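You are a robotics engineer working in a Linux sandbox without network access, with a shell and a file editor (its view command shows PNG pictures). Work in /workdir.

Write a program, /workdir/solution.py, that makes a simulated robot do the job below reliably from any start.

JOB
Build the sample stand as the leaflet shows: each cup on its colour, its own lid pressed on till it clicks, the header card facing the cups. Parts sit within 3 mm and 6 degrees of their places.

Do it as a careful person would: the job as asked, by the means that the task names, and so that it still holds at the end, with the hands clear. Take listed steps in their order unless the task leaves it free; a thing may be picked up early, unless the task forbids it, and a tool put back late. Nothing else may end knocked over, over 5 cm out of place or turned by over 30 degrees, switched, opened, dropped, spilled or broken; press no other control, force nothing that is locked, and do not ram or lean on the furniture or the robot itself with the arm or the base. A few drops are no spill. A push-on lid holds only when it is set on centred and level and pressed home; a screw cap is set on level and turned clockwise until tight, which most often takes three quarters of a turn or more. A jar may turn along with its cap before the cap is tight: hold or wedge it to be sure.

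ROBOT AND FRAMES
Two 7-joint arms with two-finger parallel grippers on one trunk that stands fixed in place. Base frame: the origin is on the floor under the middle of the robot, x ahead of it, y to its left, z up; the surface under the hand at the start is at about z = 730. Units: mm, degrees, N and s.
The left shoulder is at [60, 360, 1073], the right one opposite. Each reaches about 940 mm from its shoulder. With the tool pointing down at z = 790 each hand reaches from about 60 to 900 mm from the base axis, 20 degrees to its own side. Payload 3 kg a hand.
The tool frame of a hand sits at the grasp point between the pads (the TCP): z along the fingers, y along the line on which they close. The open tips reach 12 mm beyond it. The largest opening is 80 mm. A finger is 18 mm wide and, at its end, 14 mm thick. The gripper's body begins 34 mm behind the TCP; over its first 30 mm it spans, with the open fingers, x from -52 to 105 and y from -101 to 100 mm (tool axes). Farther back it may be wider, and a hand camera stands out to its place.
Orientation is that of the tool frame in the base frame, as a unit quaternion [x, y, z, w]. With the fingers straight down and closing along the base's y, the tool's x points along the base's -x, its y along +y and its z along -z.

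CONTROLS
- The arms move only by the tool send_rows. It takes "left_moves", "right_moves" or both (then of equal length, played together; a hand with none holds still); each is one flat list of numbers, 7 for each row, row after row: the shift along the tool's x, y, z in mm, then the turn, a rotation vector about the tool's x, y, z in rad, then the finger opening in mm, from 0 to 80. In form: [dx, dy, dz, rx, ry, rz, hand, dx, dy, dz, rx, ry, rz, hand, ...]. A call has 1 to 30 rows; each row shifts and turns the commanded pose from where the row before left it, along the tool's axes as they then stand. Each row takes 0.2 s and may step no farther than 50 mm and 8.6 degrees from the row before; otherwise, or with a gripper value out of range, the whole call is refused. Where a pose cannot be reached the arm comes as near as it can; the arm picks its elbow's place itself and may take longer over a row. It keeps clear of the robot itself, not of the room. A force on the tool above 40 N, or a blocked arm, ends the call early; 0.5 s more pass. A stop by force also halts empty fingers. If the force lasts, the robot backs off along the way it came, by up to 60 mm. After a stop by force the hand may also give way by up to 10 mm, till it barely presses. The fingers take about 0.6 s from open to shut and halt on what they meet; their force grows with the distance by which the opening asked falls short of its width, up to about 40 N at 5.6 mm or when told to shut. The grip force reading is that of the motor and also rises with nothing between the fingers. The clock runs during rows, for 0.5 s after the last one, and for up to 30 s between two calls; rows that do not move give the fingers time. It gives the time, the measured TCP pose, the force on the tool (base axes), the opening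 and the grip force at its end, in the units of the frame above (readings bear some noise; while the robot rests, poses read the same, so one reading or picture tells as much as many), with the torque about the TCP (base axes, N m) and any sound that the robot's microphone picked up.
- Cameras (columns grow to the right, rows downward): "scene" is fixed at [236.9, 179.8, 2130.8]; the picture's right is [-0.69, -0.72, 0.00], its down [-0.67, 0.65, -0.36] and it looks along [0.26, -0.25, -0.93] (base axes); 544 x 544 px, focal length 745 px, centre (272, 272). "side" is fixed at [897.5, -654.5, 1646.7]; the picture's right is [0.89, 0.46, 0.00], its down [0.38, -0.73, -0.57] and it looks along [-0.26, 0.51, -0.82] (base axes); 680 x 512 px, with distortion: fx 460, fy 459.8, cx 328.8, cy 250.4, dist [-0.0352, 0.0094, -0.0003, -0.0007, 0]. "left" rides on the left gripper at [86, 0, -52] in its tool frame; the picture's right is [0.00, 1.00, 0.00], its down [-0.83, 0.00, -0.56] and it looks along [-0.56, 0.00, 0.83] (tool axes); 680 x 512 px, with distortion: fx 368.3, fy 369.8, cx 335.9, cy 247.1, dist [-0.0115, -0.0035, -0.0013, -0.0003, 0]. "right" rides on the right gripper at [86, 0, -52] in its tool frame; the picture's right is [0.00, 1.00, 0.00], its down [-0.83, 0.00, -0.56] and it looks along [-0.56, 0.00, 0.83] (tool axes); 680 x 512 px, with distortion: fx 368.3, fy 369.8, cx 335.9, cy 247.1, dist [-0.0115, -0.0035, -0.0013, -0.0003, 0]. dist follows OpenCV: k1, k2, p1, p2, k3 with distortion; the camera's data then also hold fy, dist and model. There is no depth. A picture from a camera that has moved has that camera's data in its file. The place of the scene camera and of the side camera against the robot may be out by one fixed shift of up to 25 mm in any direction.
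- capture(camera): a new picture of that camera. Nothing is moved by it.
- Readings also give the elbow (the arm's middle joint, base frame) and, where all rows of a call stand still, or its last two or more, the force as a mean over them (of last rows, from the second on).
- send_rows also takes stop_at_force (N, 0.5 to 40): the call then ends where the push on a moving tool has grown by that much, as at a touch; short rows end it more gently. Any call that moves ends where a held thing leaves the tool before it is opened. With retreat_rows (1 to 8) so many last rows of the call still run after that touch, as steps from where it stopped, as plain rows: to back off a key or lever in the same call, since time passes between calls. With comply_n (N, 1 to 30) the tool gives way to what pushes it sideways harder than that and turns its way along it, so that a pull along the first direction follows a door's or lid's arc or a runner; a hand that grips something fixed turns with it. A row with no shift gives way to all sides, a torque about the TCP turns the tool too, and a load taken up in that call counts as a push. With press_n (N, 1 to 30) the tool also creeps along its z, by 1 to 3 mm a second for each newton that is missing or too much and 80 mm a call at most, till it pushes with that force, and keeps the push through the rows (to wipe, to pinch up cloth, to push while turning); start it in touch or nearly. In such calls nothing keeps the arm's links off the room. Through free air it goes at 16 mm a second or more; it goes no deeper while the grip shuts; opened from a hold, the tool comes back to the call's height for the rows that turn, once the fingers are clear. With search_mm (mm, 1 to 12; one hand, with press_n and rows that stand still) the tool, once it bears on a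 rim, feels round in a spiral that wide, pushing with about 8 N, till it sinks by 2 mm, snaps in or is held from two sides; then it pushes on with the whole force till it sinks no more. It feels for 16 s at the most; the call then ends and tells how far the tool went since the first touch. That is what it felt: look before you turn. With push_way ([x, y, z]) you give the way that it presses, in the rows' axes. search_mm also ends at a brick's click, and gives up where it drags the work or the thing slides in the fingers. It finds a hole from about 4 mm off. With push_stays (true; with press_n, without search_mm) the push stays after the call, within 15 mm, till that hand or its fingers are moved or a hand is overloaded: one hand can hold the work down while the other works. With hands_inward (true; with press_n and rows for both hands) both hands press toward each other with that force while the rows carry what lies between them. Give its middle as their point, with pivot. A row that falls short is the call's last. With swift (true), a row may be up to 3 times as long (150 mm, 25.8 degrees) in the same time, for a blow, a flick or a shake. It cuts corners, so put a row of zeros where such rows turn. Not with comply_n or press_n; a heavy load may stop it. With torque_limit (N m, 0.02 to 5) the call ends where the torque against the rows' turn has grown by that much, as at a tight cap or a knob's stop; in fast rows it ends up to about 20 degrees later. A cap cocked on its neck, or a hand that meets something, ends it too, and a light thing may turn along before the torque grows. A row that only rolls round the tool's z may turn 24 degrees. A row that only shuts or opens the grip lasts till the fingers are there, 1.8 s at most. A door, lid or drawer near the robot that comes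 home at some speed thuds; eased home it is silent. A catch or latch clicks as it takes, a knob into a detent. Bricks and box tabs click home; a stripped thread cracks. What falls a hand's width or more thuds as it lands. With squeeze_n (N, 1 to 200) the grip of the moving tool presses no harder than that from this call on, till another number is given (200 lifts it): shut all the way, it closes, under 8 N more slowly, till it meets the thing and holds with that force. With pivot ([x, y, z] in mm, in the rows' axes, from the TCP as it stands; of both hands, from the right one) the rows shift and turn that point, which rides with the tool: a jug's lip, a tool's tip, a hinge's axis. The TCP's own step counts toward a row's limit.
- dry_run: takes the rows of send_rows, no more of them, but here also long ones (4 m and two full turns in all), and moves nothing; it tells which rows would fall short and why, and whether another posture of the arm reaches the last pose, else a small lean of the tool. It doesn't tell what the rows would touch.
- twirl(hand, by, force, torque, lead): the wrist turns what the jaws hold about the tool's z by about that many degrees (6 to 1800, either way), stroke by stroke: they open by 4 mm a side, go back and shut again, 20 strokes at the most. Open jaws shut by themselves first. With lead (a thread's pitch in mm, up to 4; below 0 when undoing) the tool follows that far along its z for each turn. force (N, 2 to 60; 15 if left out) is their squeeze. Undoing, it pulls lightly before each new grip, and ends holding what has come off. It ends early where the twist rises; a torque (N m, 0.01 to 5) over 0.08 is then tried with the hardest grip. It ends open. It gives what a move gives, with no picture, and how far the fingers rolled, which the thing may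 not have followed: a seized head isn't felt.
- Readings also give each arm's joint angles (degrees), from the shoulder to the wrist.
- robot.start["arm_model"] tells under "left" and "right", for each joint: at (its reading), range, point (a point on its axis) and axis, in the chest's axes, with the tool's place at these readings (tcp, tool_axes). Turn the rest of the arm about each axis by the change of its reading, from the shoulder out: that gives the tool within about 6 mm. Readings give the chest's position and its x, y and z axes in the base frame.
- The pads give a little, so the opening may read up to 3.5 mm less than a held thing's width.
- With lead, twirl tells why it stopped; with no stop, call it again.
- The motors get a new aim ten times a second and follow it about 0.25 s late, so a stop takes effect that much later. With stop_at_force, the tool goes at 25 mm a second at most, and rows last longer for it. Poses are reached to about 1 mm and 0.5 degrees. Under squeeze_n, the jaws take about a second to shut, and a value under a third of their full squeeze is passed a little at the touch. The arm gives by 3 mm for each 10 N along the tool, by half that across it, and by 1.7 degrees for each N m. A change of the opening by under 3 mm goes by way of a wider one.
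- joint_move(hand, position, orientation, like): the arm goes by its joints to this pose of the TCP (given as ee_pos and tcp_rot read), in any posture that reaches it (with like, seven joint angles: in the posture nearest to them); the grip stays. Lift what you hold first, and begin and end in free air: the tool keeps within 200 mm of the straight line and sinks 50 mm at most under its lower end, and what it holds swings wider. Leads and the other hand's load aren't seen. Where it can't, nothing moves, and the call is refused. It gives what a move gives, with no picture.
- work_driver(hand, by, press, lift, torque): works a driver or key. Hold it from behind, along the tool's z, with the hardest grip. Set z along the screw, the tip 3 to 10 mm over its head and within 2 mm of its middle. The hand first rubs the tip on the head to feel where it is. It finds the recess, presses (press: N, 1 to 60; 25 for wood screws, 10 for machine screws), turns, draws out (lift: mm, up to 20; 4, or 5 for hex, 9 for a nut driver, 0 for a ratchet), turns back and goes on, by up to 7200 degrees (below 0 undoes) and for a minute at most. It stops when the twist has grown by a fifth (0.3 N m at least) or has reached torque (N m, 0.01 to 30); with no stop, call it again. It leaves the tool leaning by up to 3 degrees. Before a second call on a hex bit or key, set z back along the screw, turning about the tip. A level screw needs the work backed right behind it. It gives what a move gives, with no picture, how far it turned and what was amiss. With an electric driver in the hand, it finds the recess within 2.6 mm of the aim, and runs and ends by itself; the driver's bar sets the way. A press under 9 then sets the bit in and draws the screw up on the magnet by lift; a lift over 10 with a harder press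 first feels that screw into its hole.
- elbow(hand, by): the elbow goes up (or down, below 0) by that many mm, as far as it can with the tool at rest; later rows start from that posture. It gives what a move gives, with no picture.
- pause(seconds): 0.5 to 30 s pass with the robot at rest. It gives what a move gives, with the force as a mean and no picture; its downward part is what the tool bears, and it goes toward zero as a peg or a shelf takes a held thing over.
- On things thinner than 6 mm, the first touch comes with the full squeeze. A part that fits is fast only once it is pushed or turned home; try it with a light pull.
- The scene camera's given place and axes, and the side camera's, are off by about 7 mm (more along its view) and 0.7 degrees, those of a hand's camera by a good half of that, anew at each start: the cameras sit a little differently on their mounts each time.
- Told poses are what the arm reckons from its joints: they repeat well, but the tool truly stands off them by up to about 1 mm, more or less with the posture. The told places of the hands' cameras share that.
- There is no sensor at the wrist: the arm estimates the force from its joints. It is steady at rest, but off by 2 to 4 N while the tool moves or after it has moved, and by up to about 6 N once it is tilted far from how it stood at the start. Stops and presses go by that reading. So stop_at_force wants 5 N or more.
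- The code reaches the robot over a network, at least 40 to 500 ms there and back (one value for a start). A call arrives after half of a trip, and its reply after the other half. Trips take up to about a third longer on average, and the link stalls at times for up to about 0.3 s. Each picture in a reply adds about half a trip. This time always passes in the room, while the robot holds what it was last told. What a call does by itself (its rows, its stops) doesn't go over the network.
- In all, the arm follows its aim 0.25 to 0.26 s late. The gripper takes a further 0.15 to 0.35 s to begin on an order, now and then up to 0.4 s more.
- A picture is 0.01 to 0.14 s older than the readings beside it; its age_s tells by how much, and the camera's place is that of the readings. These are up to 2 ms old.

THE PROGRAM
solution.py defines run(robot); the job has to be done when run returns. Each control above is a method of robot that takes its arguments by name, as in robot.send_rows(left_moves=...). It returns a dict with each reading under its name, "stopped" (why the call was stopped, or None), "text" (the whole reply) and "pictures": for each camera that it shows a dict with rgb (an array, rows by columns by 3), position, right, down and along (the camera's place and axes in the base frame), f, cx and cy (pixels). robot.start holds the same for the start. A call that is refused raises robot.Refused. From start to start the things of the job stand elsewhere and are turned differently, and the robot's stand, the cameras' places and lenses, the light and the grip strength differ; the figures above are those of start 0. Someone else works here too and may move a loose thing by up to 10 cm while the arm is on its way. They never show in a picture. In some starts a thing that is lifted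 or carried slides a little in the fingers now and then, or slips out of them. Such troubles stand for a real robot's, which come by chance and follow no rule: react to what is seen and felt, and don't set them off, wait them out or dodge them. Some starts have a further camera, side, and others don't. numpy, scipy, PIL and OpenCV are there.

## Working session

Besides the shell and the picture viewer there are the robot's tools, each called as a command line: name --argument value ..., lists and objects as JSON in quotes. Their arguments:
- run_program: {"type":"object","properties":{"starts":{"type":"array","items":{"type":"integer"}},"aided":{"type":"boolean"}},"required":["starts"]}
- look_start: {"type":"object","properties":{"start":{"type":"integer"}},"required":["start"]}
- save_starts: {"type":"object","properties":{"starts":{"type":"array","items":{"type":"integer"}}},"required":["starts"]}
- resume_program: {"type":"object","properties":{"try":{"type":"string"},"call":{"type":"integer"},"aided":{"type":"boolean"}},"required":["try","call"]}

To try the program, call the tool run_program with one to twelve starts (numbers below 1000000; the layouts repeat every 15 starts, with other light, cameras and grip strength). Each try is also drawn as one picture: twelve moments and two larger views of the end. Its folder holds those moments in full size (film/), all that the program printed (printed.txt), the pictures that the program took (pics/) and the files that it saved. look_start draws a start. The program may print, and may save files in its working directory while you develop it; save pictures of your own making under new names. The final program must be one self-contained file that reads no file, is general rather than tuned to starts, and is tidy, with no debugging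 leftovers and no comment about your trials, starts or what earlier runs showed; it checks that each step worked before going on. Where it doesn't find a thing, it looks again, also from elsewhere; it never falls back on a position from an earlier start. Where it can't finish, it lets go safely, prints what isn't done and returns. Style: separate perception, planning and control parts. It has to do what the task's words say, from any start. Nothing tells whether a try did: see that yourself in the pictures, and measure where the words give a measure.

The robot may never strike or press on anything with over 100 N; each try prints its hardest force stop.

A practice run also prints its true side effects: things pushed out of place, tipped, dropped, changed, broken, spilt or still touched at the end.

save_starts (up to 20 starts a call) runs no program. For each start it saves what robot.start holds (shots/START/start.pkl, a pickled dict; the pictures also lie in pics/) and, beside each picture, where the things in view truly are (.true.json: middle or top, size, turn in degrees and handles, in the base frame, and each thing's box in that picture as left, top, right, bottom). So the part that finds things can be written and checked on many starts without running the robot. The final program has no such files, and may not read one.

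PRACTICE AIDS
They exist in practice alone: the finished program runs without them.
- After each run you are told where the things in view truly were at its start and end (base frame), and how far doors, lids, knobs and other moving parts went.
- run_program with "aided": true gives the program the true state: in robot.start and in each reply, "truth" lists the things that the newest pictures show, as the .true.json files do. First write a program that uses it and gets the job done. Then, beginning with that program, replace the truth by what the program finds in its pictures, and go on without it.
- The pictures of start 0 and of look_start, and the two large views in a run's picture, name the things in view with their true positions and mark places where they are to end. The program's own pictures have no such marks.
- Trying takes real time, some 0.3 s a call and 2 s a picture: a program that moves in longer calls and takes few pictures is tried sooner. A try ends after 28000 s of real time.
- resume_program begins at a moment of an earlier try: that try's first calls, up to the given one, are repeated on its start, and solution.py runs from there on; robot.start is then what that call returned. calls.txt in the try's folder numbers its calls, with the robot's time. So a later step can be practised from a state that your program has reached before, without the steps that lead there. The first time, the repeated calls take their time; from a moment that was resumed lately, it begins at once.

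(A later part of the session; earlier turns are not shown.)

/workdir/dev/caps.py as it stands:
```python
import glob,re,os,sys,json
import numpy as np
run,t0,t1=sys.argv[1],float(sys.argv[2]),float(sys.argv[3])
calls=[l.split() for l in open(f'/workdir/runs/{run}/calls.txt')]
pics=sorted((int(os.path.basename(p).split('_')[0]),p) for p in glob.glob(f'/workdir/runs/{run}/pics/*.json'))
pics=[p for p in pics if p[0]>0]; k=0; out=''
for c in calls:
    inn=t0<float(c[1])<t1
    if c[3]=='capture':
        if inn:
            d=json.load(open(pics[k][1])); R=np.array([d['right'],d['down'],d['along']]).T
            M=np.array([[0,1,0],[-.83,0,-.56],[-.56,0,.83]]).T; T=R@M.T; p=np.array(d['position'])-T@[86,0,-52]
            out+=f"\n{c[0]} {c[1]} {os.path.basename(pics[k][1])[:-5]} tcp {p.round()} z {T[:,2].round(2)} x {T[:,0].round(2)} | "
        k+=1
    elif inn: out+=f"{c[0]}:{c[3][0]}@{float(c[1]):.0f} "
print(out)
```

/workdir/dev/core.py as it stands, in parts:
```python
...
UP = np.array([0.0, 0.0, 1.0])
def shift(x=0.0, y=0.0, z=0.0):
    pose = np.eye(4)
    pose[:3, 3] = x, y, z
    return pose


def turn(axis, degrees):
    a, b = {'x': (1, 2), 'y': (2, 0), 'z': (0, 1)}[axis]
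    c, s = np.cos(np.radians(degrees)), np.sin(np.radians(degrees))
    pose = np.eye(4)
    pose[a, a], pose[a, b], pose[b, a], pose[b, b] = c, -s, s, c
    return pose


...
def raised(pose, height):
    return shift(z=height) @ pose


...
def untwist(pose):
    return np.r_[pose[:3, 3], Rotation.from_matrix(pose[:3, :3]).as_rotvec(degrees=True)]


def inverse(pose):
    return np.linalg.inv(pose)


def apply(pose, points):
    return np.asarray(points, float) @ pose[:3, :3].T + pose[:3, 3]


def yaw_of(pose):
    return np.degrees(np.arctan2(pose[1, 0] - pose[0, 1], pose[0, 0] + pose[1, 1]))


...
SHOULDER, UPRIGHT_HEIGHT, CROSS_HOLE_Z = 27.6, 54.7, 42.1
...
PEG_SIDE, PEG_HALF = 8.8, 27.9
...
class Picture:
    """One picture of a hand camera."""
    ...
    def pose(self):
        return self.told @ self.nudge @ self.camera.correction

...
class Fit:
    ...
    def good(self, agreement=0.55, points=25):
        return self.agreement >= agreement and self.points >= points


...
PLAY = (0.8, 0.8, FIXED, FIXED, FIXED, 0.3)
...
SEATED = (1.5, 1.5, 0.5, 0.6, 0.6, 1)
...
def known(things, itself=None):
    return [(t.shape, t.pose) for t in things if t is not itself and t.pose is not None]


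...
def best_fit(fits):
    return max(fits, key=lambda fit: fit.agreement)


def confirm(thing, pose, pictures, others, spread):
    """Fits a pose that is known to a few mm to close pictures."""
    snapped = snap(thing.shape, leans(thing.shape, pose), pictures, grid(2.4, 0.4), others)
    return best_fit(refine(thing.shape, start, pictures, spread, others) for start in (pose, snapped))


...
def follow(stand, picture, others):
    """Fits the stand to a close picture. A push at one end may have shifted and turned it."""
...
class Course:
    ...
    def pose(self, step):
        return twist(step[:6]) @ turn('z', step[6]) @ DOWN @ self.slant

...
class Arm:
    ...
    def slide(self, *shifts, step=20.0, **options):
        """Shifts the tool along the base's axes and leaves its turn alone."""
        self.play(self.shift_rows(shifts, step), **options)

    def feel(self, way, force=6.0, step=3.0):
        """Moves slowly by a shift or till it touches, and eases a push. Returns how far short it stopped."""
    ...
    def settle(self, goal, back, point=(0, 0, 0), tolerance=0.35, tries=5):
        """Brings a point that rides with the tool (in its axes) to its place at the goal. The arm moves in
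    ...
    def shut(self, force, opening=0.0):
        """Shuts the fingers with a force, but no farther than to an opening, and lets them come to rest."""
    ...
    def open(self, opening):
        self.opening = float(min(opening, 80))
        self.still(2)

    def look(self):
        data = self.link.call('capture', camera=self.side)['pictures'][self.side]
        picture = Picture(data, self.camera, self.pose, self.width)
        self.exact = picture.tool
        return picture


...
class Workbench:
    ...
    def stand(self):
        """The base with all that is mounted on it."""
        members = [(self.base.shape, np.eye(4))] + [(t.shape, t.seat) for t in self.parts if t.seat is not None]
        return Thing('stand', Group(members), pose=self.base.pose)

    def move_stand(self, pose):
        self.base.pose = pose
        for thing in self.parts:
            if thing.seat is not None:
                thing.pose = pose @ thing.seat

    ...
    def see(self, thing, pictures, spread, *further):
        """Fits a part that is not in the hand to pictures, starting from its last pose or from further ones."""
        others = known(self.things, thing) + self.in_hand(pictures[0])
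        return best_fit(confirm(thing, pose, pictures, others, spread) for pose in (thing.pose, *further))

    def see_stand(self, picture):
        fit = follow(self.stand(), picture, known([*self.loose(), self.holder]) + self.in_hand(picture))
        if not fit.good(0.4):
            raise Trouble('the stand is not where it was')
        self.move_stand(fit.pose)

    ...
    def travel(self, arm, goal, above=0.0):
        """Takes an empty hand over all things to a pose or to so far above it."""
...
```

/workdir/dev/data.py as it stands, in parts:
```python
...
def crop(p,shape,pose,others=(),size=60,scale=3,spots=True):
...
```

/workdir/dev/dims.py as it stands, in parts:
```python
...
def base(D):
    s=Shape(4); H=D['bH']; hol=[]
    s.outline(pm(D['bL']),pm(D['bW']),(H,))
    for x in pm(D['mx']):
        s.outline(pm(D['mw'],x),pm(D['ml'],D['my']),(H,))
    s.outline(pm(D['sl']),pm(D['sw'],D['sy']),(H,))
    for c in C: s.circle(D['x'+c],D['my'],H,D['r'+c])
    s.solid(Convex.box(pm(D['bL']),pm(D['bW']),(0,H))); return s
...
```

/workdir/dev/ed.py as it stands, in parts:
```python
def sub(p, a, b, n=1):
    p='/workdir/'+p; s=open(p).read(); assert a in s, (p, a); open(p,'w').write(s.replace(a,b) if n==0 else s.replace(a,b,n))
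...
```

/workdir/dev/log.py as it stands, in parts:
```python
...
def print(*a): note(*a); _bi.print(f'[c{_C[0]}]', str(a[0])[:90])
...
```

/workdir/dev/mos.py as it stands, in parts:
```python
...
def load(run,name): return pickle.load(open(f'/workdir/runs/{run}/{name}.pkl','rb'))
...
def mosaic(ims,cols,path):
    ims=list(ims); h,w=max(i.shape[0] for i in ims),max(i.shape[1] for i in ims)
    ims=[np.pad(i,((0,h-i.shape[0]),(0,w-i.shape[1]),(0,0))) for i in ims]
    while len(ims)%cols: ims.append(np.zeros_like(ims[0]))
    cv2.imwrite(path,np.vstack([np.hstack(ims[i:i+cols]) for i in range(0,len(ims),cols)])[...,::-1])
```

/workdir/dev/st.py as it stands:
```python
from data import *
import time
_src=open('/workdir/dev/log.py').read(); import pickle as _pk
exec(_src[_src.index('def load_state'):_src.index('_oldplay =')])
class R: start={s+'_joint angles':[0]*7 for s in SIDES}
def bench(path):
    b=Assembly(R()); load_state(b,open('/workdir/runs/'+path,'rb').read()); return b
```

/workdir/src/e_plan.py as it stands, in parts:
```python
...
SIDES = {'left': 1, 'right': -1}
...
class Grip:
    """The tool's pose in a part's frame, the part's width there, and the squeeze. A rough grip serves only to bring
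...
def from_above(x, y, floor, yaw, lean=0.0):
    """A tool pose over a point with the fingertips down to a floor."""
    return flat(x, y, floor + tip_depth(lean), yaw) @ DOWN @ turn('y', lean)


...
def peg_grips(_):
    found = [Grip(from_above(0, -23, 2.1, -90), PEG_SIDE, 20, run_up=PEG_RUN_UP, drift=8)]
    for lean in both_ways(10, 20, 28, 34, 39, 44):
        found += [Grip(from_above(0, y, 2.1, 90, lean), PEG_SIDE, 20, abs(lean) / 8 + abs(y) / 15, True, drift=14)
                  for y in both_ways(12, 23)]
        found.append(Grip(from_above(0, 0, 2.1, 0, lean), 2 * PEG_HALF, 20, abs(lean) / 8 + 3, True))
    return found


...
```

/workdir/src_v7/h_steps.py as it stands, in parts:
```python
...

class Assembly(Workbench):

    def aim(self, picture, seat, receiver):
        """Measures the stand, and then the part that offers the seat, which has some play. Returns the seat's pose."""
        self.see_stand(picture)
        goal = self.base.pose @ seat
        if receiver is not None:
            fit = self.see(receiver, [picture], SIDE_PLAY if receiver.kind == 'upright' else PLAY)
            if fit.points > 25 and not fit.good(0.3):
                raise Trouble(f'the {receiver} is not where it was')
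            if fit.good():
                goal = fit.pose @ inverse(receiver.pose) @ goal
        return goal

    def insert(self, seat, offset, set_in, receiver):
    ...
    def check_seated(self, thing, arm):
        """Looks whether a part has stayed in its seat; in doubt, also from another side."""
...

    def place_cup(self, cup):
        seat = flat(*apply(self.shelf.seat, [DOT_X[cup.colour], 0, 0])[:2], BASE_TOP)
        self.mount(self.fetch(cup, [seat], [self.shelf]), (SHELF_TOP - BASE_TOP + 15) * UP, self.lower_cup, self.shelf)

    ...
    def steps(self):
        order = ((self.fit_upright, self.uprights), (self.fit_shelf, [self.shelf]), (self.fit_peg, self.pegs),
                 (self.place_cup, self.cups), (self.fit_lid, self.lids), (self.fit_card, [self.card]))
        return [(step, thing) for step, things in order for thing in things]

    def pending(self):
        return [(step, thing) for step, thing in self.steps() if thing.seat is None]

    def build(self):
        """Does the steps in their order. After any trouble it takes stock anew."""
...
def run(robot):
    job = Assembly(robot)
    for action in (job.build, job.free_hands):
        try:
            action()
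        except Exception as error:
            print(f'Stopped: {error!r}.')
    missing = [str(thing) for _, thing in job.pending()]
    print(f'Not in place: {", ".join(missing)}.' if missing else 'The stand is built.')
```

View /tmp/v.png

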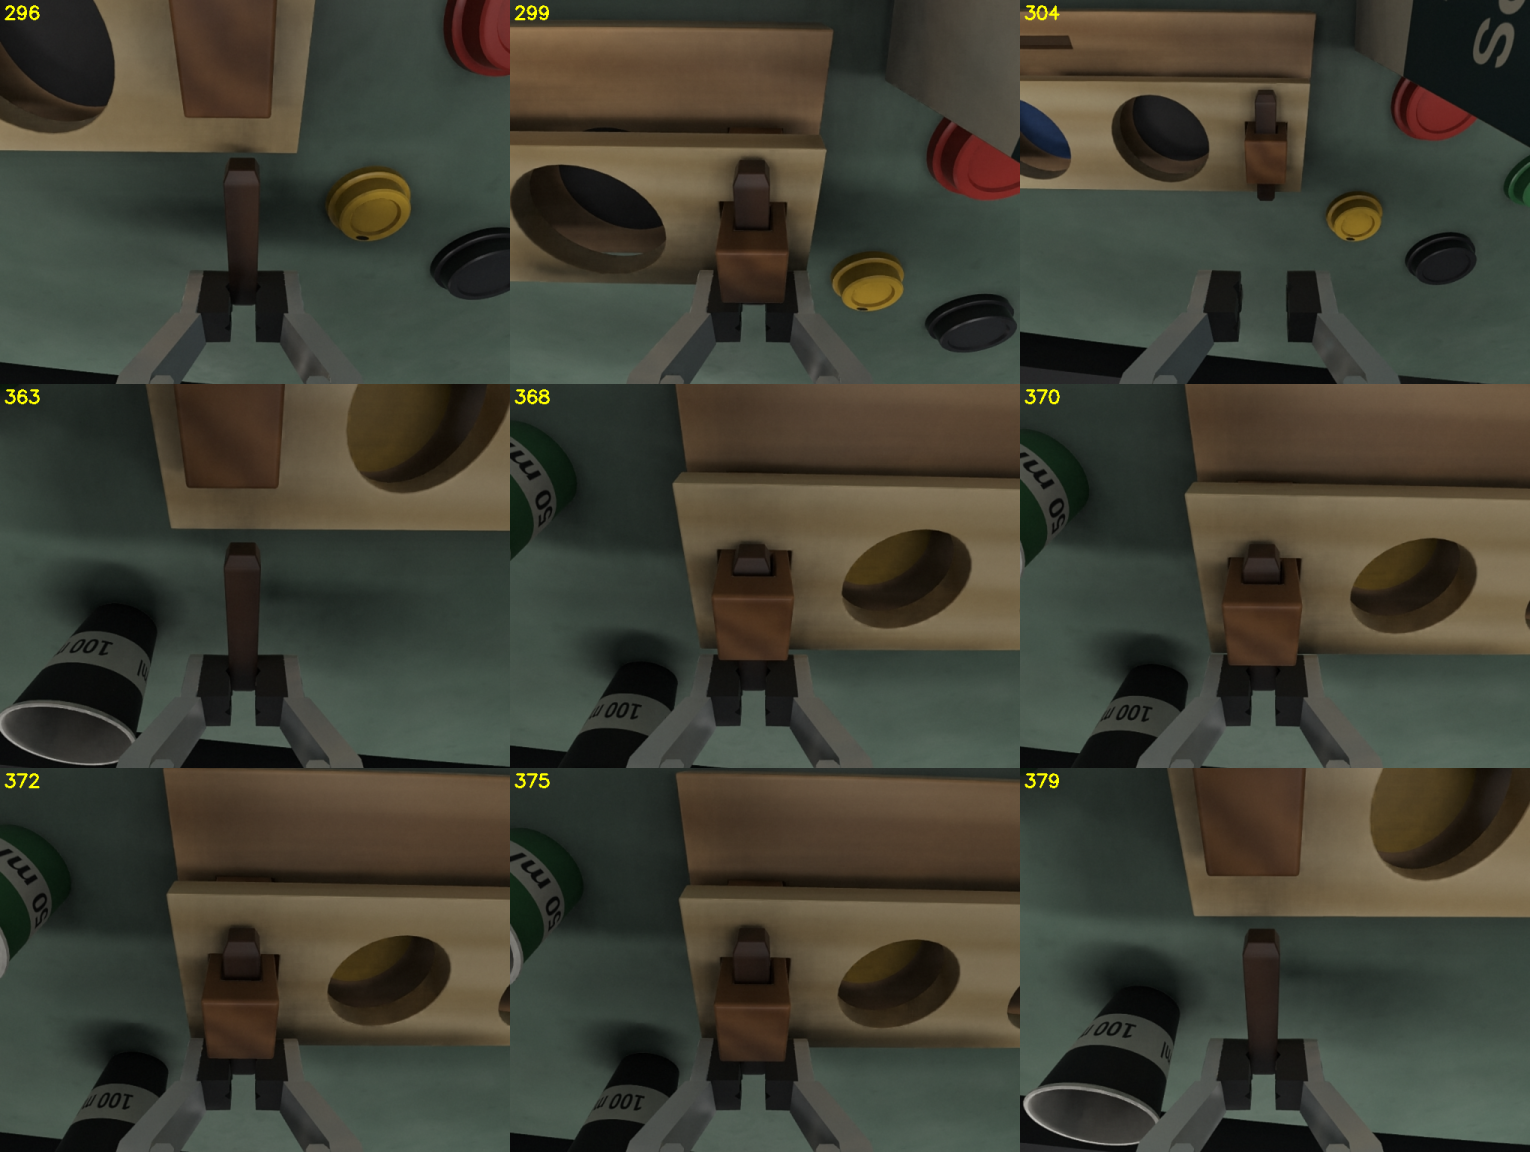

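```bash
cd /workdir; ls runs/048_start49/state*; python3 dev/caps.py 045_start49 560 1335 | cut -c1-75 | awk 'NR<12'; cat > dev/t72.py <<'EOF'
from st import *
import json,sys,view
def rawpic(run,n,cam,opening):
    f=glob.glob(f'/workdir/runs/{run}/pics/{n:03d}_*.json')[0]; d=json.load(open(f)); d['rgb']=cv2.imread(f[:-4]+'png')[...,::-1].copy()
    T=shift(*d['position']); T[:3,:3]=Rotation.from_matrix(np.array([d['right'],d['down'],d['along']]).T).as_matrix()
    return Picture(d,cam,T@inverse(cam.told_mount),opening)
if __name__=='__main__':
  b=bench('048_start49/state_289.pkl'); cam=b.arms['right'].camera; ims=[]
  for n,w in((300,8.2),(304,17),*[(int(a.split(':')[0]),float(a.split(':')[1])) for a in sys.argv[1:]]):
    p=rawpic('045_start49',n,cam,w); seats=[q.seat for q in b.pegs]
    for q in b.pegs: q.seat=None
    st=b.stand(); f=follow(st,p,known(b.pegs)); b.move_stand(f.pose)
    u=min(b.uprights,key=lambda u:np.linalg.norm(u.middle-p.eye)); peg=min(b.pegs,key=lambda q:np.linalg.norm(q.middle-p.eye))
    goal=u.pose@shift(z=CROSS_HOLE_Z-PEG_SIDE/2); goal=goal@turn('z',0 if goal[0,1]>0 else 180)
    fs=[confirm(peg,goal@shift(y=y),[p],known(b.things,peg),SEATED) for y in(-3,-1.5,0,1.5)]
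    fu=confirm(u,u.pose,[p],known(b.things,u),PLAY)
    print(n,'stand',round(f.agreement,2),f.pose[:3,3],yaw_of(f.pose).round(2),'upright',round(fu.agreement,2),fu.pose[:3,3],(inverse(goal)@fu.pose)[:2,3])
    for q in fs: print('   ',round(q.agreement,2),q.points,untwist(inverse(goal)@q.pose),apply(q.pose,peg.centre))
    q=best_fit(fs); ims.append(crop(p,peg.shape,q.pose,known(b.things,peg),110,3,False))
    for q,s in zip(b.pegs,seats): q.seat=s
  mosaic(ims,2,'/tmp/v.png')
EOF
cd dev; python3 t72.py
```

```text
runs/048_start49/state_100.pkl
runs/048_start49/state_126.pkl
runs/048_start49/state_208.pkl
runs/048_start49/state_289.pkl
runs/048_start49/state_50.pkl
runs/048_start49/state_76.pkl
339:s@561 340:d@561 341:s@562 
342 561.8 379_right tcp [432. 122. 799.] z [-0.03 -0.01 -1.  ] x [ 0.98  0.
347 569.2 384_right tcp [484. 135. 791.] z [-0.04 -0.01 -1.  ] x [ 0.98  0.
348 570.4 385_right tcp [484. 135. 791.] z [-0.04 -0.01 -1.  ] x [ 0.98  0.
352 575.3 390_right tcp [484. 135. 850.] z [-0.04 -0.01 -1.  ] x [ 0.98  0.
359 589.1 397_left tcp [659. 330. 823.] z [ 0.   -0.01 -1.  ] x [-0.5   0.8
366 598.2 404_left tcp [659. 331. 776.] z [-0.01  0.   -1.  ] x [-0.5   0.8
369 601.6 407_left tcp [586. 192. 781.] z [ 0.01  0.   -1.  ] x [-0.27  0.9
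372 604.7 411_left tcp [518.  97. 822.] z [-0.01  0.01 -1.  ] x [-0.23  0.9
377 611.5 416_left tcp [517.  96. 790.] z [-0.    0.01 -1.  ] x [-0.22  0.9
381 617.1 420_left tcp [517.  96. 849.] z [-0.    0.01 -1.  ] x [-0.22  0.9
300 stand 0.65 [553.98 -31.24 730.43] -77.15 upright 0.85 [ 586.01 -204.21  740.62] [-0.03 -0.18]
    0.71 58 [-0.3  -0.63  0.08  0.2  -0.01  0.08] [ 585.47 -204.06  782.8 ]
    0.83 53 [-0.15 -0.66 -0.05  0.05 -0.08  0.34] [ 585.49 -204.2   782.67]
    0.87 53 [-0.17 -0.71  0.01  0.14 -0.07  0.31] [ 585.43 -204.19  782.73]
    0.71 58 [-0.32 -0.55  0.09  0.18  0.02  0.05] [ 585.55 -204.02  782.81]
304 stand 0.86 [553.98 -31.48 730.  ] -77.08 upright 0.78 [ 586.36 -204.36  740.2 ] [-0.04 -0.03]
    0.84 77 [-0.3  -0.79 -0.24  0.49 -0.02  0.13] [ 585.51 -204.3   782.06]
    0.87 77 [-0.23 -0.81 -0.28  0.46  0.08  0.01] [ 585.51 -204.37  782.02]
    0.87 77 [-0.25 -0.79 -0.25  0.48  0.08  0.06] [ 585.52 -204.35  782.05]
    0.88 77 [-0.35 -0.79 -0.23  0.49 -0.1   0.22] [ 585.5  -204.23  782.07]
```

View /tmp/v.png

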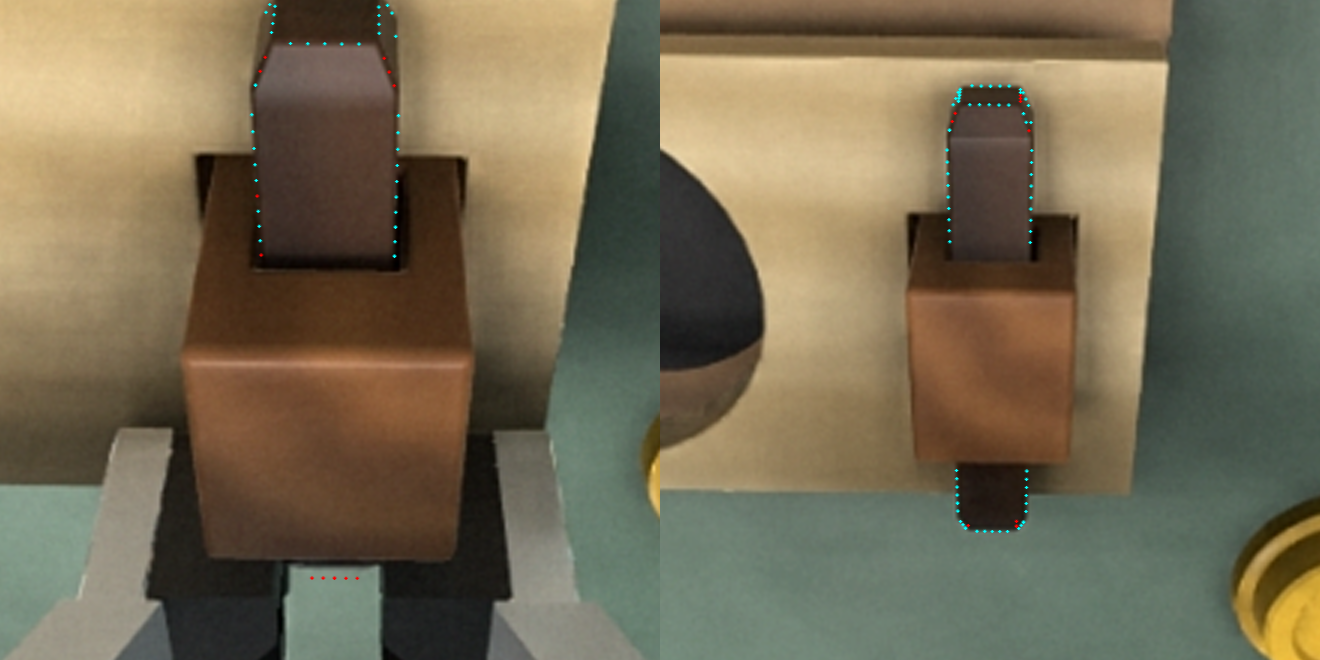

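```bash
cd /workdir; python3 dev/caps.py 045_start49 690 1335 | cut -c1-75 | awk '{gsub(/[\[\]]/," "); if ($7<900) print $1,$2,$3,$5,$6,$7}' | tr '\n' ';'
```

```text
427:s@690 428:s@692    ;429 691.8 470_left 544. -21. 850.;433 697.7 474_left 656. 255. 835.;440 706.5 481_left 656. 254. 791.;443 712.5 485_left 655. -0. 797.;446 717.0 488_left 558. -85. 839.;449 723.3 491_left 558. -87. 796.;453 729.7 495_left 558. -87. 856.;457 735.4 499_left 375. 185. 845.;465 745.6 507_left 375. 184. 799.;468 752.1 511_left 446. -113. 807.;471 756.7 514_left 574. -154. 849.;474 763.9 517_left 573. -154. 807.;476 766.7 519_left 573. -154. 807.;478 769.8 521_left 573. -154. 807.;480 772.8 523_left 573. -154. 807.;482 775.8 525_left 573. -154. 807.;489 791.5 532_left 574. -128. 893.;494 801.6 538_right 546. -154. 893.;497 805.3 541_right 566. -178. 895.;500 809.1 544_right 595. -167. 895.;553 905.0 599_right 520. -289. 807.;560 916.4 606_right 512. -265. 894.;563 920.0 609_right 496. -290. 894.;566 923.7 612_right 514. -313. 894.;569 927.4 615_right 542. -302. 895.;619 1017.0 667_right 479. -218. 808.;627 1026.5 675_right 478. -219. 759.;630 1031.8 678_right 389. 17. 758.;633 1035.0 681_right 518. 97. 828.;641 1046.3 689_right 517. 98. 857.;645 1055.2 693_right 587. -409. 808.;652 1063.7 700_right 586. -410. 759.;656 1072.3 705_right 405. -63. 758.;659 1075.5 708_right 530. 41. 833.;668 1087.9 717_right 529. 41. 862.;672 1093.7 721_right 621. -301. 808.;679 1102.1 728_right 618. -301. 758.;682 1108.6 731_right 416. -48. 785.;685 1111.5 734_right 544. -21. 835.;692 1122.6 741_right 544. -21. 864.;696 1134.2 746_right 790. -85. 810.;703 1142.6 753_right 791. -86. 760.;707 1153.9 757_right 383. -158. 760.;710 1158.0 760_right 380. -289. 769.;717 1170.4 767_right 373. -262. 895.;723 1181.8 773_right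 355. -288. 895.;726 1185.4 776_right 373. -312. 894.;729 1189.1 780_right 402. -301. 895.;734 1198.9 785_right 380. -288. 808.;741 1207.3 792_right 380. -290. 758.;744 1211.0 795_right 432. -111. 789.;747 1213.9 798_right 560. -87. 841.;754 1222.9 805_right 560. -87. 877.;758 1229.5 809_right 491. -386. 808.;765 1237.9 816_right 491. -385. 758.;768 1244.8 819_right 574. -154. 849.;780 1259.3 832_right 575. -155. 883.;784 1265.8 836_right 711. -222. 894.;792 1276.2 844_right 710. -222. 829.;802 1291.5 854_right 836. -326. 894.;810 1302.2 862_right 835. -327. 854.;813 1306.4 865_right 714. -112. 859.;816 1309.3 868_right 595. -24. 859.;823 1318.5 876_right 588. -24. 833.;827 1324.3 880_right 587. -25. 894.;
```

```bash
cd /workdir/dev; cat > t73.py <<'EOF'
from t72 import *
b=bench('048_start49/state_289.pkl'); ims=[]
for n,w,side in((304,17,'right'),(495,62,'left'),(514,62,'left'),(532,80,'left'),(538,80,'right'),(541,80,'right'),(544,80,'right'),(832,80,'right'),(390,17,'right'),(420,50,'left'),(689,50,'right')):
    cam=b.arms[side].camera
    p=rawpic('045_start49',n,cam,w); seats=[q.seat for q in b.pegs]
    for q in b.pegs: q.seat=None
    st=b.stand(); f=follow(st,p,known(b.pegs)); b.move_stand(f.pose)
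    u=min(b.uprights,key=lambda u:np.linalg.norm(u.middle-p.eye)); peg=min(b.pegs,key=lambda q:np.linalg.norm(q.middle-p.eye))
    goal=u.pose@shift(z=CROSS_HOLE_Z-PEG_SIDE/2); goal=goal@turn('z',0 if goal[0,1]>0 else 180)
    fs=[confirm(peg,goal@shift(y=y),[p],known(b.things,peg),SEATED) for y in(-3,-1.5,0,1.5)]
    q=best_fit(fs); print(n,round(f.agreement,2),'peg',round(q.agreement,2),q.points,untwist(inverse(goal)@q.pose),apply(q.pose,peg.centre))
    ims.append(crop(p,peg.shape,q.pose,known(b.things,peg),110,2,False))
    for q,s in zip(b.pegs,seats): q.seat=s
mosaic(ims,4,'/tmp/v.png')
EOF
python3 t73.py
```

```text
304 0.78 peg 0.87 77 [-0.43 -0.8  -0.27  0.5   0.08  0.08] [ 585.59 -204.33  782.3 ]
495 0.41 peg 0.0 0 [-0. -3.  0.  0.  0.  0.] [503.74 138.02 782.34]
514 0.35 peg 0.58 102 [-1.41 -2.18 -0.27  0.2  -0.1  -0.27] [ 582.21 -203.97  782.48]
532 0.44 peg 0.49 97 [ 2.86  0.3   0.02  0.05  0.02 -0.06] [ 586.13 -207.29  782.73]
538 0.47 peg 0.94 90 [-0.87 -2.65 -0.11 -0.26 -0.01 -0.09] [ 583.1  -204.37  782.49]
541 0.52 peg 0.93 97 [-0.2  -2.79 -0.02 -0.04 -0.1   0.29] [ 583.01 -205.22  782.67]
544 0.59 peg 0.84 90 [-0.66 -1.81 -0.12  0.32 -0.17  0.53] [ 583.64 -204.75  782.71]
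832 0.35 peg 0.72 103 [-0.58 -2.4  -0.15 -0.11 -0.06  0.53] [ 583.62 -203.97  782.74]
390 0.62 peg 0.83 75 [-0.25 -2.03 -0.15  0.37 -0.04 -0.08] [506.66 139.91 782.69]
420 0.77 peg 0.84 93 [-0.28 -1.6  -0.05  0.05  0.11 -0.3 ] [505.82 139.33 782.72]
689 0.42 peg 1.0 85 [ 0.07 -2.72 -0.49  0.2   0.14  0.01] [506.15 139.88 782.76]
```

View /tmp/v.png

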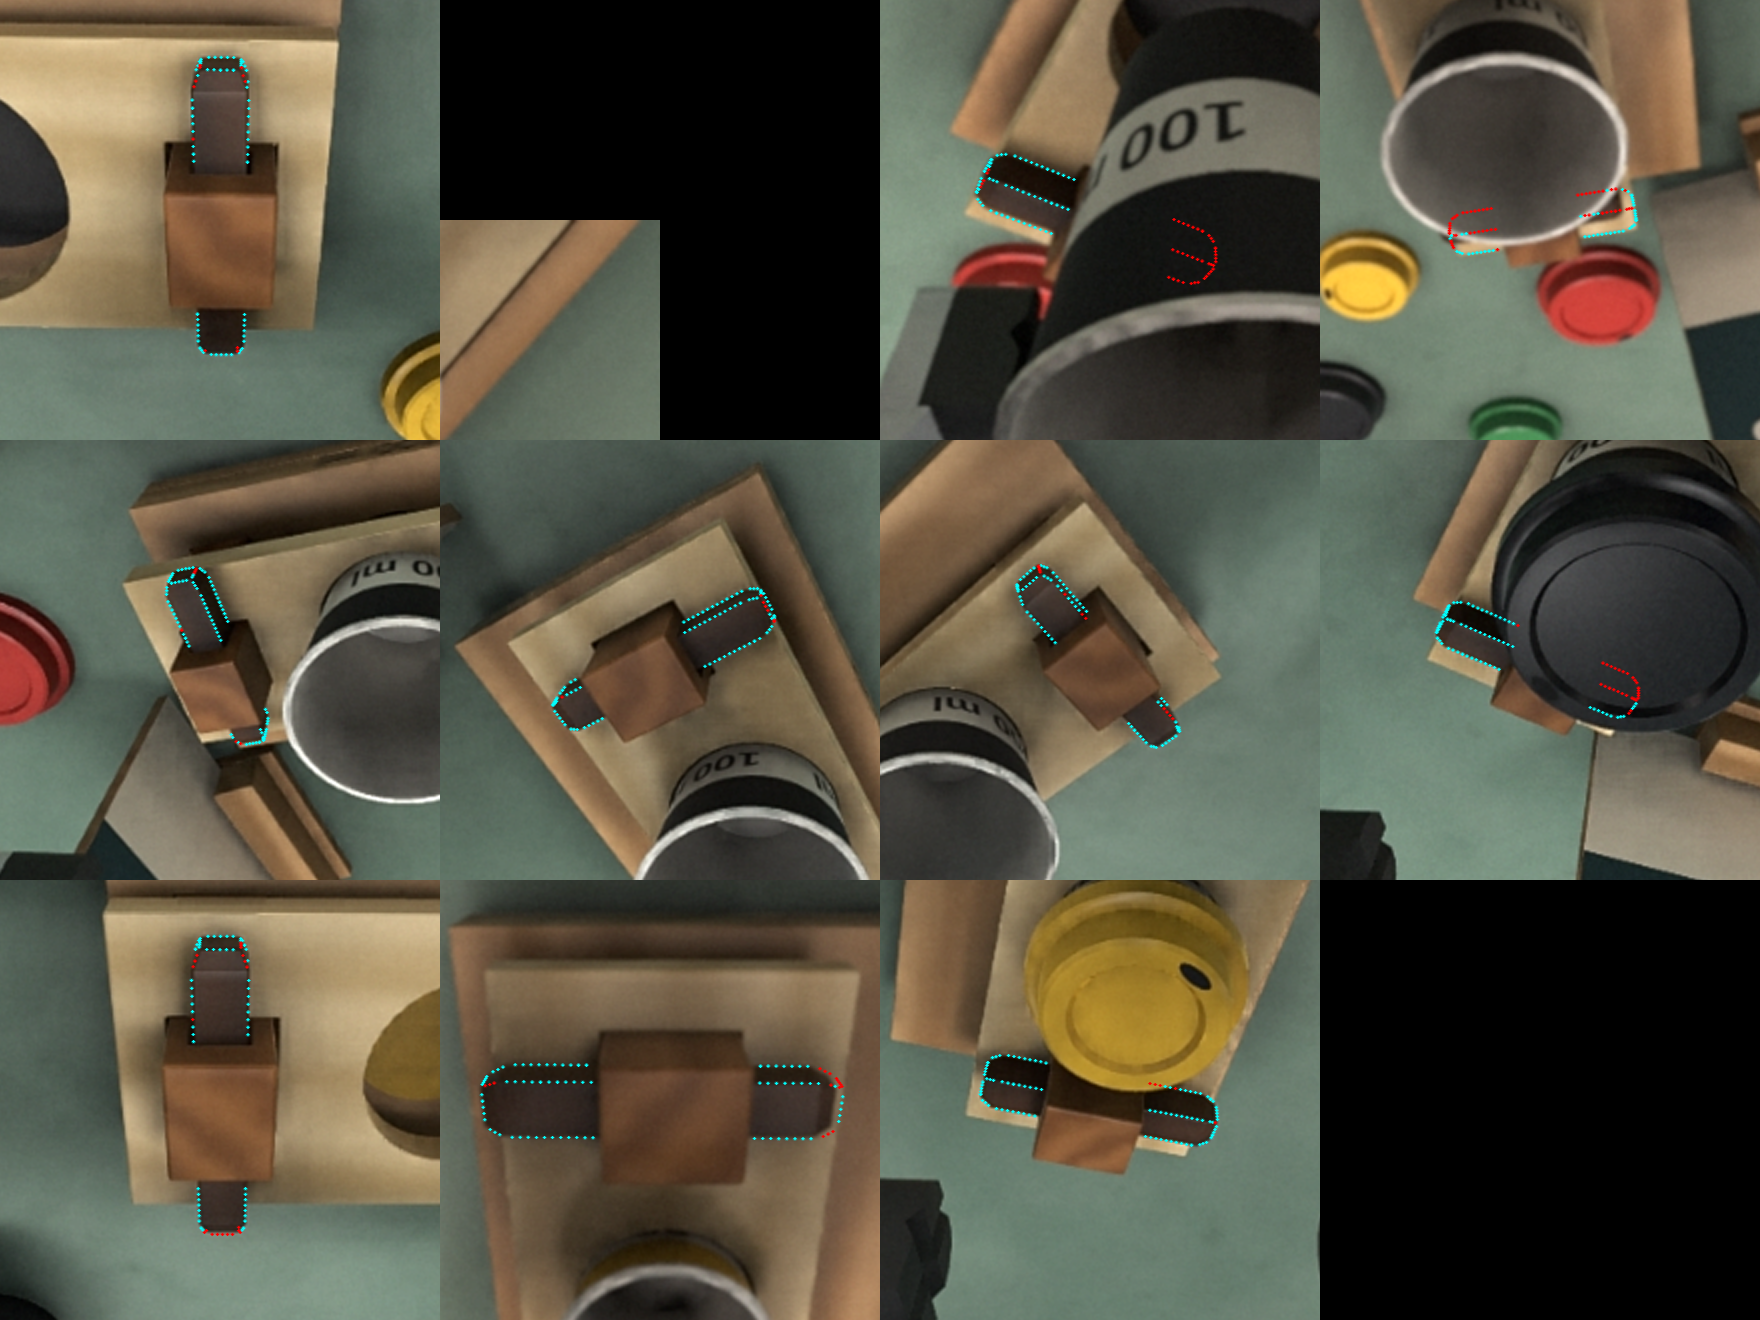

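```bash
cd /workdir; sed -n 1,218p src/b_parts.py
```

```text
# ======================================================================================
# The kit: each part's shape in its own frame, with z up from its underside
# ======================================================================================

COLOURS = ('yellow', 'green', 'red', 'blue', 'black')
DOT_X = dict(zip(COLOURS, (-132.15, -74.05, -11.25, 55.3, 124.6)))
DOT_RADIUS = dict(zip(COLOURS, (18.9, 20.7, 22.8, 23.4, 23.9)))
HOLE_RADIUS = dict(zip(COLOURS, (18.1, 19.9, 22.0, 22.7, 23.3)))
CUP_HEIGHT = dict(zip(COLOURS, (42.0, 47.0, 50.0, 56.0, 64.0)))
CUP_RADIUS = dict(zip(COLOURS, (20.4, 22.7, 25.0, 26.4, 28.0)))
CUP_FOOT = dict(zip(COLOURS, (15.0, 16.85, 18.7, 19.5, 20.1)))
LID_RADIUS = dict(zip(COLOURS, (21.9, 24.2, 26.7, 27.9, 29.5)))
LID_HEIGHT, LID_SKIRT, LID_OVERLAP = 13.9, 5.2, 4.0
BASE_TOP, ROW_Y, MORTISE_X, MORTISE_FLOOR = 21.9, -6.95, 175.95, 10.2
SLOT_Y, SLOT_FLOOR = 34.1, 10.0
SHOULDER, UPRIGHT_HEIGHT, CROSS_HOLE_Z = 27.6, 54.7, 42.1
SHELF_THICKNESS = 8.8
SHELF_TOP = MORTISE_FLOOR + SHOULDER + SHELF_THICKNESS
PEG_SIDE, PEG_HALF = 8.8, 27.9
CARD_HEIGHT, CARD_BAND, CARD_SEAT = 114.5, 57.0, 6.1
HOLDER_HALF, HOLDER_TOP = 25.0, 21.0


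def span(half, middle=0.0):
    return middle - half, middle + half


def base_shape():
    shape = Shape(4.0)
    pockets = [(span(9.5, x), span(24.5, ROW_Y), MORTISE_FLOOR) for x in span(MORTISE_X)]
    pockets.append((span(80.85), span(2.95, SLOT_Y), SLOT_FLOOR))
    shape.outline(span(197.85), span(46.85), (BASE_TOP,))
    for colour in COLOURS:
        shape.circle(DOT_X[colour], ROW_Y, BASE_TOP, DOT_RADIUS[colour])
        shape.paint(colour, ring(DOT_RADIUS[colour] - 5, BASE_TOP, 8, DOT_X[colour], ROW_Y))
        if colour != 'black':
            shape.mark(colour, (DOT_X[colour], ROW_Y, BASE_TOP), np.pi * DOT_RADIUS[colour] ** 2)
    shape.paint('wood', lattice(range(-180, 181, 30), (-39, 25, 42), [BASE_TOP]))
    shape.spacing = 2.0
    for xs, ys, _ in pockets:
        shape.outline(xs, ys, (BASE_TOP,))
    shape.solid(Convex.box(span(197.85), span(46.85), (0, BASE_TOP)),
                *(Convex.box(xs, ys, (floor, BASE_TOP + 3)) for xs, ys, floor in pockets))
    return shape


def shelf_shape():
    shape = Shape(3.0, greatest_tilt=40)
    faces, through = (0, SHELF_THICKNESS), (-3, SHELF_THICKNESS + 3)
    shape.outline(span(194.85), span(28.9), faces)
    hollows = []
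    for x in span(MORTISE_X):
        shape.outline(span(10.0, x), span(11.5), faces)
        hollows.append(Convex.box(span(10.0, x), span(11.5), through))
    for colour in COLOURS:
        for z in faces:
            shape.circle(DOT_X[colour], 0, z, HOLE_RADIUS[colour], 40)
        hollows.append(Convex.cone(DOT_X[colour], 0, through, [HOLE_RADIUS[colour]] * 2, outer=True))
        shape.mark('shaded mat', (DOT_X[colour], 0, SHELF_THICKNESS / 2), 0.9 * np.pi * HOLE_RADIUS[colour] ** 2)
    shape.solid(Convex.box(span(194.85), span(28.9), faces), *hollows)
    webs = [-157, -104, -44, 22, 90, 157]
    shape.paint('shelf', lattice(webs, (-24, -12, 0, 12, 24), [SHELF_THICKNESS]))
    shape.paint('shelf', lattice(span(184), span(21), [SHELF_THICKNESS]))
    shape.coat('shelf', np.r_[lattice(webs, (-25, -9, 9, 25), [7]), lattice(span(191), (-25, -9, 9, 25), [7])])
    shape.paint('shelf', np.vstack([ring(HOLE_RADIUS[c] - 6, 6, 6, DOT_X[c]) for c in COLOURS]), False)
    shape.paint('shelf', np.r_[lattice(webs, span(37), [0]), lattice(span(205), (-15, 0, 15), [0])], False)
    return shape


def upright_shape():
    shape = Shape(1.8, 180)
    thick, foot, tenon = 8.8, 23.75, 10.85
    profile = [(-foot, 0), (foot, 0), (foot, SHOULDER), (tenon, SHOULDER), (tenon, UPRIGHT_HEIGHT),
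               (-tenon, UPRIGHT_HEIGHT), (-tenon, SHOULDER), (-foot, SHOULDER)]
    for a, b in zip(profile, profile[1:] + profile[:1]):
        shape.line((-thick, *a), (thick, *a))
        for x in span(thick):
            shape.line((x, *a), (x, *b))
    for y in span(tenon):
        shape.outline(span(5.3), (y,), span(5.25, CROSS_HOLE_Z))
    shape.solid(Convex.box(span(thick), span(foot), (0, SHOULDER)))
    shape.solid(Convex.box(span(thick), span(tenon), (0, UPRIGHT_HEIGHT)),
                Convex.box(span(5.3), span(tenon + 3), span(5.25, CROSS_HOLE_Z)))
    shape.paint('wood', lattice(span(6.5), (-21, -15, 15, 21), [SHOULDER]))
    shape.paint('wood', lattice(span(6.5), (-8, 0, 8), [UPRIGHT_HEIGHT]))
    shape.paint('wood', np.r_[lattice(span(thick), (-20, 0, 20), [5]), lattice(span(6), span(foot), [5])])
    shape.paint('table', np.r_[lattice(span(15), (-20, 0, 20), [0]), lattice(span(6), span(30), [0])])
    shape.mark('wood', (0, 0, 25), 1700)
    shape.coat('wood', np.r_[lattice(span(7), (-22, -7, 7, 22), (2, 14, 26)), lattice(span(7), span(9), (35, 45, 53))])
    return shape


def peg_shape():
    shape = Shape(1.3, 180, greatest_tilt=50)
    half, nose, straight = PEG_SIDE / 2, 3.2, PEG_HALF - 3.1
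    for x, z in itertools.product((-1, 1), repeat=2):
        shape.line((x * half, -straight, half + z * half), (x * half, straight, half + z * half))
        for y in (-1, 1):
            shape.line((x * half, y * straight, half + z * half), (x * nose, y * PEG_HALF, half + z * nose))
    for y in span(PEG_HALF):
        shape.outline(span(nose), (y,), span(nose, half))
    shape.solid(Convex.box(span(half), span(straight), (0, PEG_SIDE)))
    shape.solid(Convex.box(span(nose), span(PEG_HALF), span(nose, half)))
    shape.paint('peg', lattice(span(2), range(-24, 25, 6), [PEG_SIDE]))
    shape.paint('table', np.r_[lattice(span(11), (-24, -12, 0, 12, 24), [0]), lattice(span(2), span(34), [0])])
    shape.mark('peg', (0, 0, half), 620)
    shape.coat('peg', lattice(span(2.2), np.linspace(-26, 26, 9), span(2.2, half)))
    return shape


def cup_wall(colour, z):
    """The radius of a cup's wall at a height."""
    return np.interp(z, (0, CUP_HEIGHT[colour] - 2.5), (CUP_FOOT[colour], CUP_RADIUS[colour] - 1.4))


def cup_shape(colour):
    shape = Shape(2.5, 0)
    height, radius = CUP_HEIGHT[colour], CUP_RADIUS[colour]
    for z in (0, 0.355 * height, 0.662 * height):
        shape.circle(0, 0, z, cup_wall(colour, z), 40)
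    shape.tube(height - 0.9, radius - 0.95, 0.95)
    shape.cone((0, height - 2.5), (CUP_FOOT[colour], cup_wall(colour, height)))
    shape.paint('paper', np.r_[ring(radius - 3.5, height, 16), ring(radius / 2, height, 6)])
    tint = 'ink' if colour == 'black' else colour
    shape.paint(tint, ring(cup_wall(colour, 0.18 * height), 0.18 * height, 24))
    shape.paint('table', ring(radius + 8, 0, 16))
    shape.mark('paper', (0, 0, height - 2), np.pi * radius ** 2)
    for band, shares in ((tint, (0.07, 0.28, 0.73, 0.86)), ('paper', (0.41, 0.61))):
        for z in height * np.array(shares):
            shape.coat(band, ring(cup_wall(colour, z), z, 14), ring(1, 0, 14))
    shape.coat('paper', np.r_[ring(radius - 3, height, 16), ring(radius / 2, height, 8)], UP)
    return shape


def lid_shape(colour):
    shape = Shape(2.5, 0)
    radius = LID_RADIUS[colour]
    neck, crown = radius - 3.45, radius - 4.15
    for z, r in ((0, radius), (LID_SKIRT, radius), (LID_SKIRT, neck), (LID_HEIGHT, crown)):
        shape.circle(0, 0, z, r, 56)
    shape.cone((0, LID_SKIRT), (radius, radius))
    shape.cone((LID_SKIRT, LID_HEIGHT), (neck, crown))
    shape.paint(colour, np.r_[ring(crown - 1.5, LID_HEIGHT, 16), ring(crown / 2, LID_HEIGHT, 6)])
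    shape.paint('table', ring(radius + 6, 0, 16))
    shape.mark(colour, (0, 0, LID_HEIGHT / 2), np.pi * radius ** 2)
    shape.coat(colour, np.r_[ring(radius - 1.5, 2.5, 20), ring(crown - 1.5, LID_HEIGHT - 1.5, 20)])
    return shape


def card_shape():
    """The header card; its print faces -y."""
    shape = Shape(3.0, stand=CARD_SEAT)
    shape.slack = 2.0
    size = span(79.7), span(2.5), (0, CARD_HEIGHT)
    shape.outline(*size)
    shape.line((-79.7, -2.5, CARD_BAND), (79.7, -2.5, CARD_BAND))
    shape.solid(Convex.box(*size))
    shape.spacing = 1.0
    shape.outline(*size[:2], (CARD_HEIGHT,))
    shape.paint('teal', lattice(range(-75, 76, 25), [-2.5], (CARD_BAND + 4, CARD_HEIGHT - 4)))
    shape.paint('pale', lattice(range(-75, 76, 25), [-2.5], (CARD_BAND - 5, 34)))
    shape.paint('teal', lattice(span(87), [-2.5], (65, 85, 105)), False)
    shape.paint('wood', lattice((-34, -17, 0, 17, 34), (-15, -8), [HOLDER_TOP - CARD_SEAT]))
    shape.mark('teal', (0, -2.5, (CARD_BAND + CARD_HEIGHT) / 2), 11000)
    shape.mark('wood', (0, -14, 10), 3000)
    return shape


def holder_shape():
    """The wooden foot in which the card stands at first."""
    shape = Shape(2.5)
    blocks = [(span(HOLDER_HALF), (0, CARD_SEAT))] + [((y * 3.0, y * 19.0), (CARD_SEAT, HOLDER_TOP)) for y in (-1, 1)]
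    for ys, zs in blocks:
        shape.outline(span(39.9), ys, zs)
        shape.solid(Convex.box(span(39.9), ys, zs))
    return shape


def finger_shape(opening):
    """The two fingers in the tool frame, with the edges that the hand's own camera sees."""
    shape = Shape(1.0)
    front, tip, heel = 9.6, 9.4, -4.8
    for side in (-1, 1):
        face, inner, back, outer = (side * (opening / 2 + y) for y in (-0.5, 2.5, 8.85, 13.6))
        shape.line((front, inner, tip), (front, back, tip))
        shape.line((front, back, tip - 1), (front, back, heel))
        shape.line((front, outer, tip - 2), (front, outer, heel))
        shape.line((-front, inner, heel), (-front, back, heel))
        shape.line((-front, back, heel), (front, back, heel))
        shape.solid(Convex.box(span(9.8), (face, outer + side), (heel - 0.5, 11)))
        shape.solid(Convex.box(span(11), (back - side, side * (opening / 2 + 27)), (-36, heel)))
    return shape


@dataclass(eq=False)
class Thing:
    """A part with the pose at which it was last seen, or None while that is not known. Its seat is its pose on
    the base once it is mounted. It was last brought to the tried seat; the way out is the shift that frees it there."""
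    kind: str
    shape: Shape
    colour: str = ''
    pose: np.ndarray = None
    seat: np.ndarray = None
    tried_seat: np.ndarray = None
    way_out: np.ndarray = None

    def __post_init__(self):
        corners = self.shape.corners()
        self.centre = (corners.min(0) + corners.max(0)) / 2
        self.radius = np.linalg.norm(corners - self.centre, axis=1).max()

    def __str__(self):
        return f'{self.colour} {self.kind}'.strip()

    @property
    def middle(self):
        return apply(self.pose, self.centre)
```

```bash
cd /workdir/dev; python3 - <<'EOF'
from ed import *
H='src/h_steps.py'; E='src/e_plan.py'
sub(E,"""        found.append(Grip(from_above(0, 0, 2.1, 0, lean), 2 * PEG_HALF, 20, abs(lean) / 8 + 3, True))
    return found
""","""        found.append(grip_by_ends(lean))
    return found


def grip_by_ends(lean=0):
    return Grip(from_above(0, 0, 2.1, 0, lean), 2 * PEG_HALF, 20, abs(lean) / 8 + 3, True)
""")
sub(H,"""    def place_cup(self, cup):
""","""    def centre_peg(self, peg):
        \"\"\"Looks at a peg from its side. If it is off the middle, the fingers shut lightly on its two ends.\"\"\"
        self.centred.append(peg)
        picks = [pick for side in SIDES
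                 for pick in self.planner.picks(peg, side, grip_by_ends(), [self.shelf, *self.uprights])]
        if not picks:
            return
        pick = min(picks, key=lambda pick: pick.cost)
        arm, grip = self.arms[pick.side], inverse(peg.pose) @ pick.tool
        arm.opening = pick.opening
        self.travel(arm, pick.tool, 45)
        for _ in range(2):
            picture = arm.look()
            self.see_stand(picture)
            goal = self.base.pose @ peg.tried_seat
            fit = self.see(peg, [picture], SEATED, goal)
            if fit.good() and abs((inverse(goal) @ fit.pose)[1, 3]) < 1:
                return
            arm.settle(raised(goal @ grip, 10), 6 * UP)
            arm.feel(UP * (goal @ grip - arm.pose)[2, 3], 7)
            arm.shut(8)
            arm.open(pick.opening)
            arm.slide(45 * UP)
            peg.pose, peg.seat = goal, peg.tried_seat
        self.check_seated(peg, arm)

    def place_cup(self, cup):
""")
sub(H,"""                 (self.place_cup, self.cups), (self.fit_lid, self.lids), (self.fit_card, [self.card]))
""","""                 (self.centre_peg, self.pegs), (self.place_cup, self.cups), (self.fit_lid, self.lids),
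                 (self.fit_card, [self.card]))
""")
sub(H,"""        return [(step, thing) for step, thing in self.steps() if thing.seat is None]
""","""        return [(step, thing) for step, thing in self.steps()
                if thing.seat is None or (step == self.centre_peg and thing not in self.centred)]
""")
sub(H,"""class Assembly(Workbench):

""","""class Assembly(Workbench):

    def __init__(self, robot):
        super().__init__(robot)
        self.centred = []

""")
sub(H,"""    missing = [str(thing) for _, thing in job.pending()]
""","""    missing = [str(thing) for thing in job.parts if thing.seat is None and thing is not job.base]
""")
EOF
cat > upto.py <<'EOF'
_oldsteps = Assembly.steps
Assembly.steps = lambda self: _oldsteps(self)[:7]
_oldpush = Assembly.push_peg
def _push(self, goal):
    _oldpush(self, goal)
    hold = self.hold
    hold.arm.feel(-1.5 * goal[:3, 1]); hold.grip = replace(hold.grip, tool=shift(y=-1.5) @ hold.grip.tool)
    self.see_hold = lambda: (delattr(self, 'see_hold'), hold.arm.look())[1]
Assembly.push_peg = _push
EOF
cd ..; dev/build.sh dev/log.py dev/upto.py
```

```text
(no output)
```

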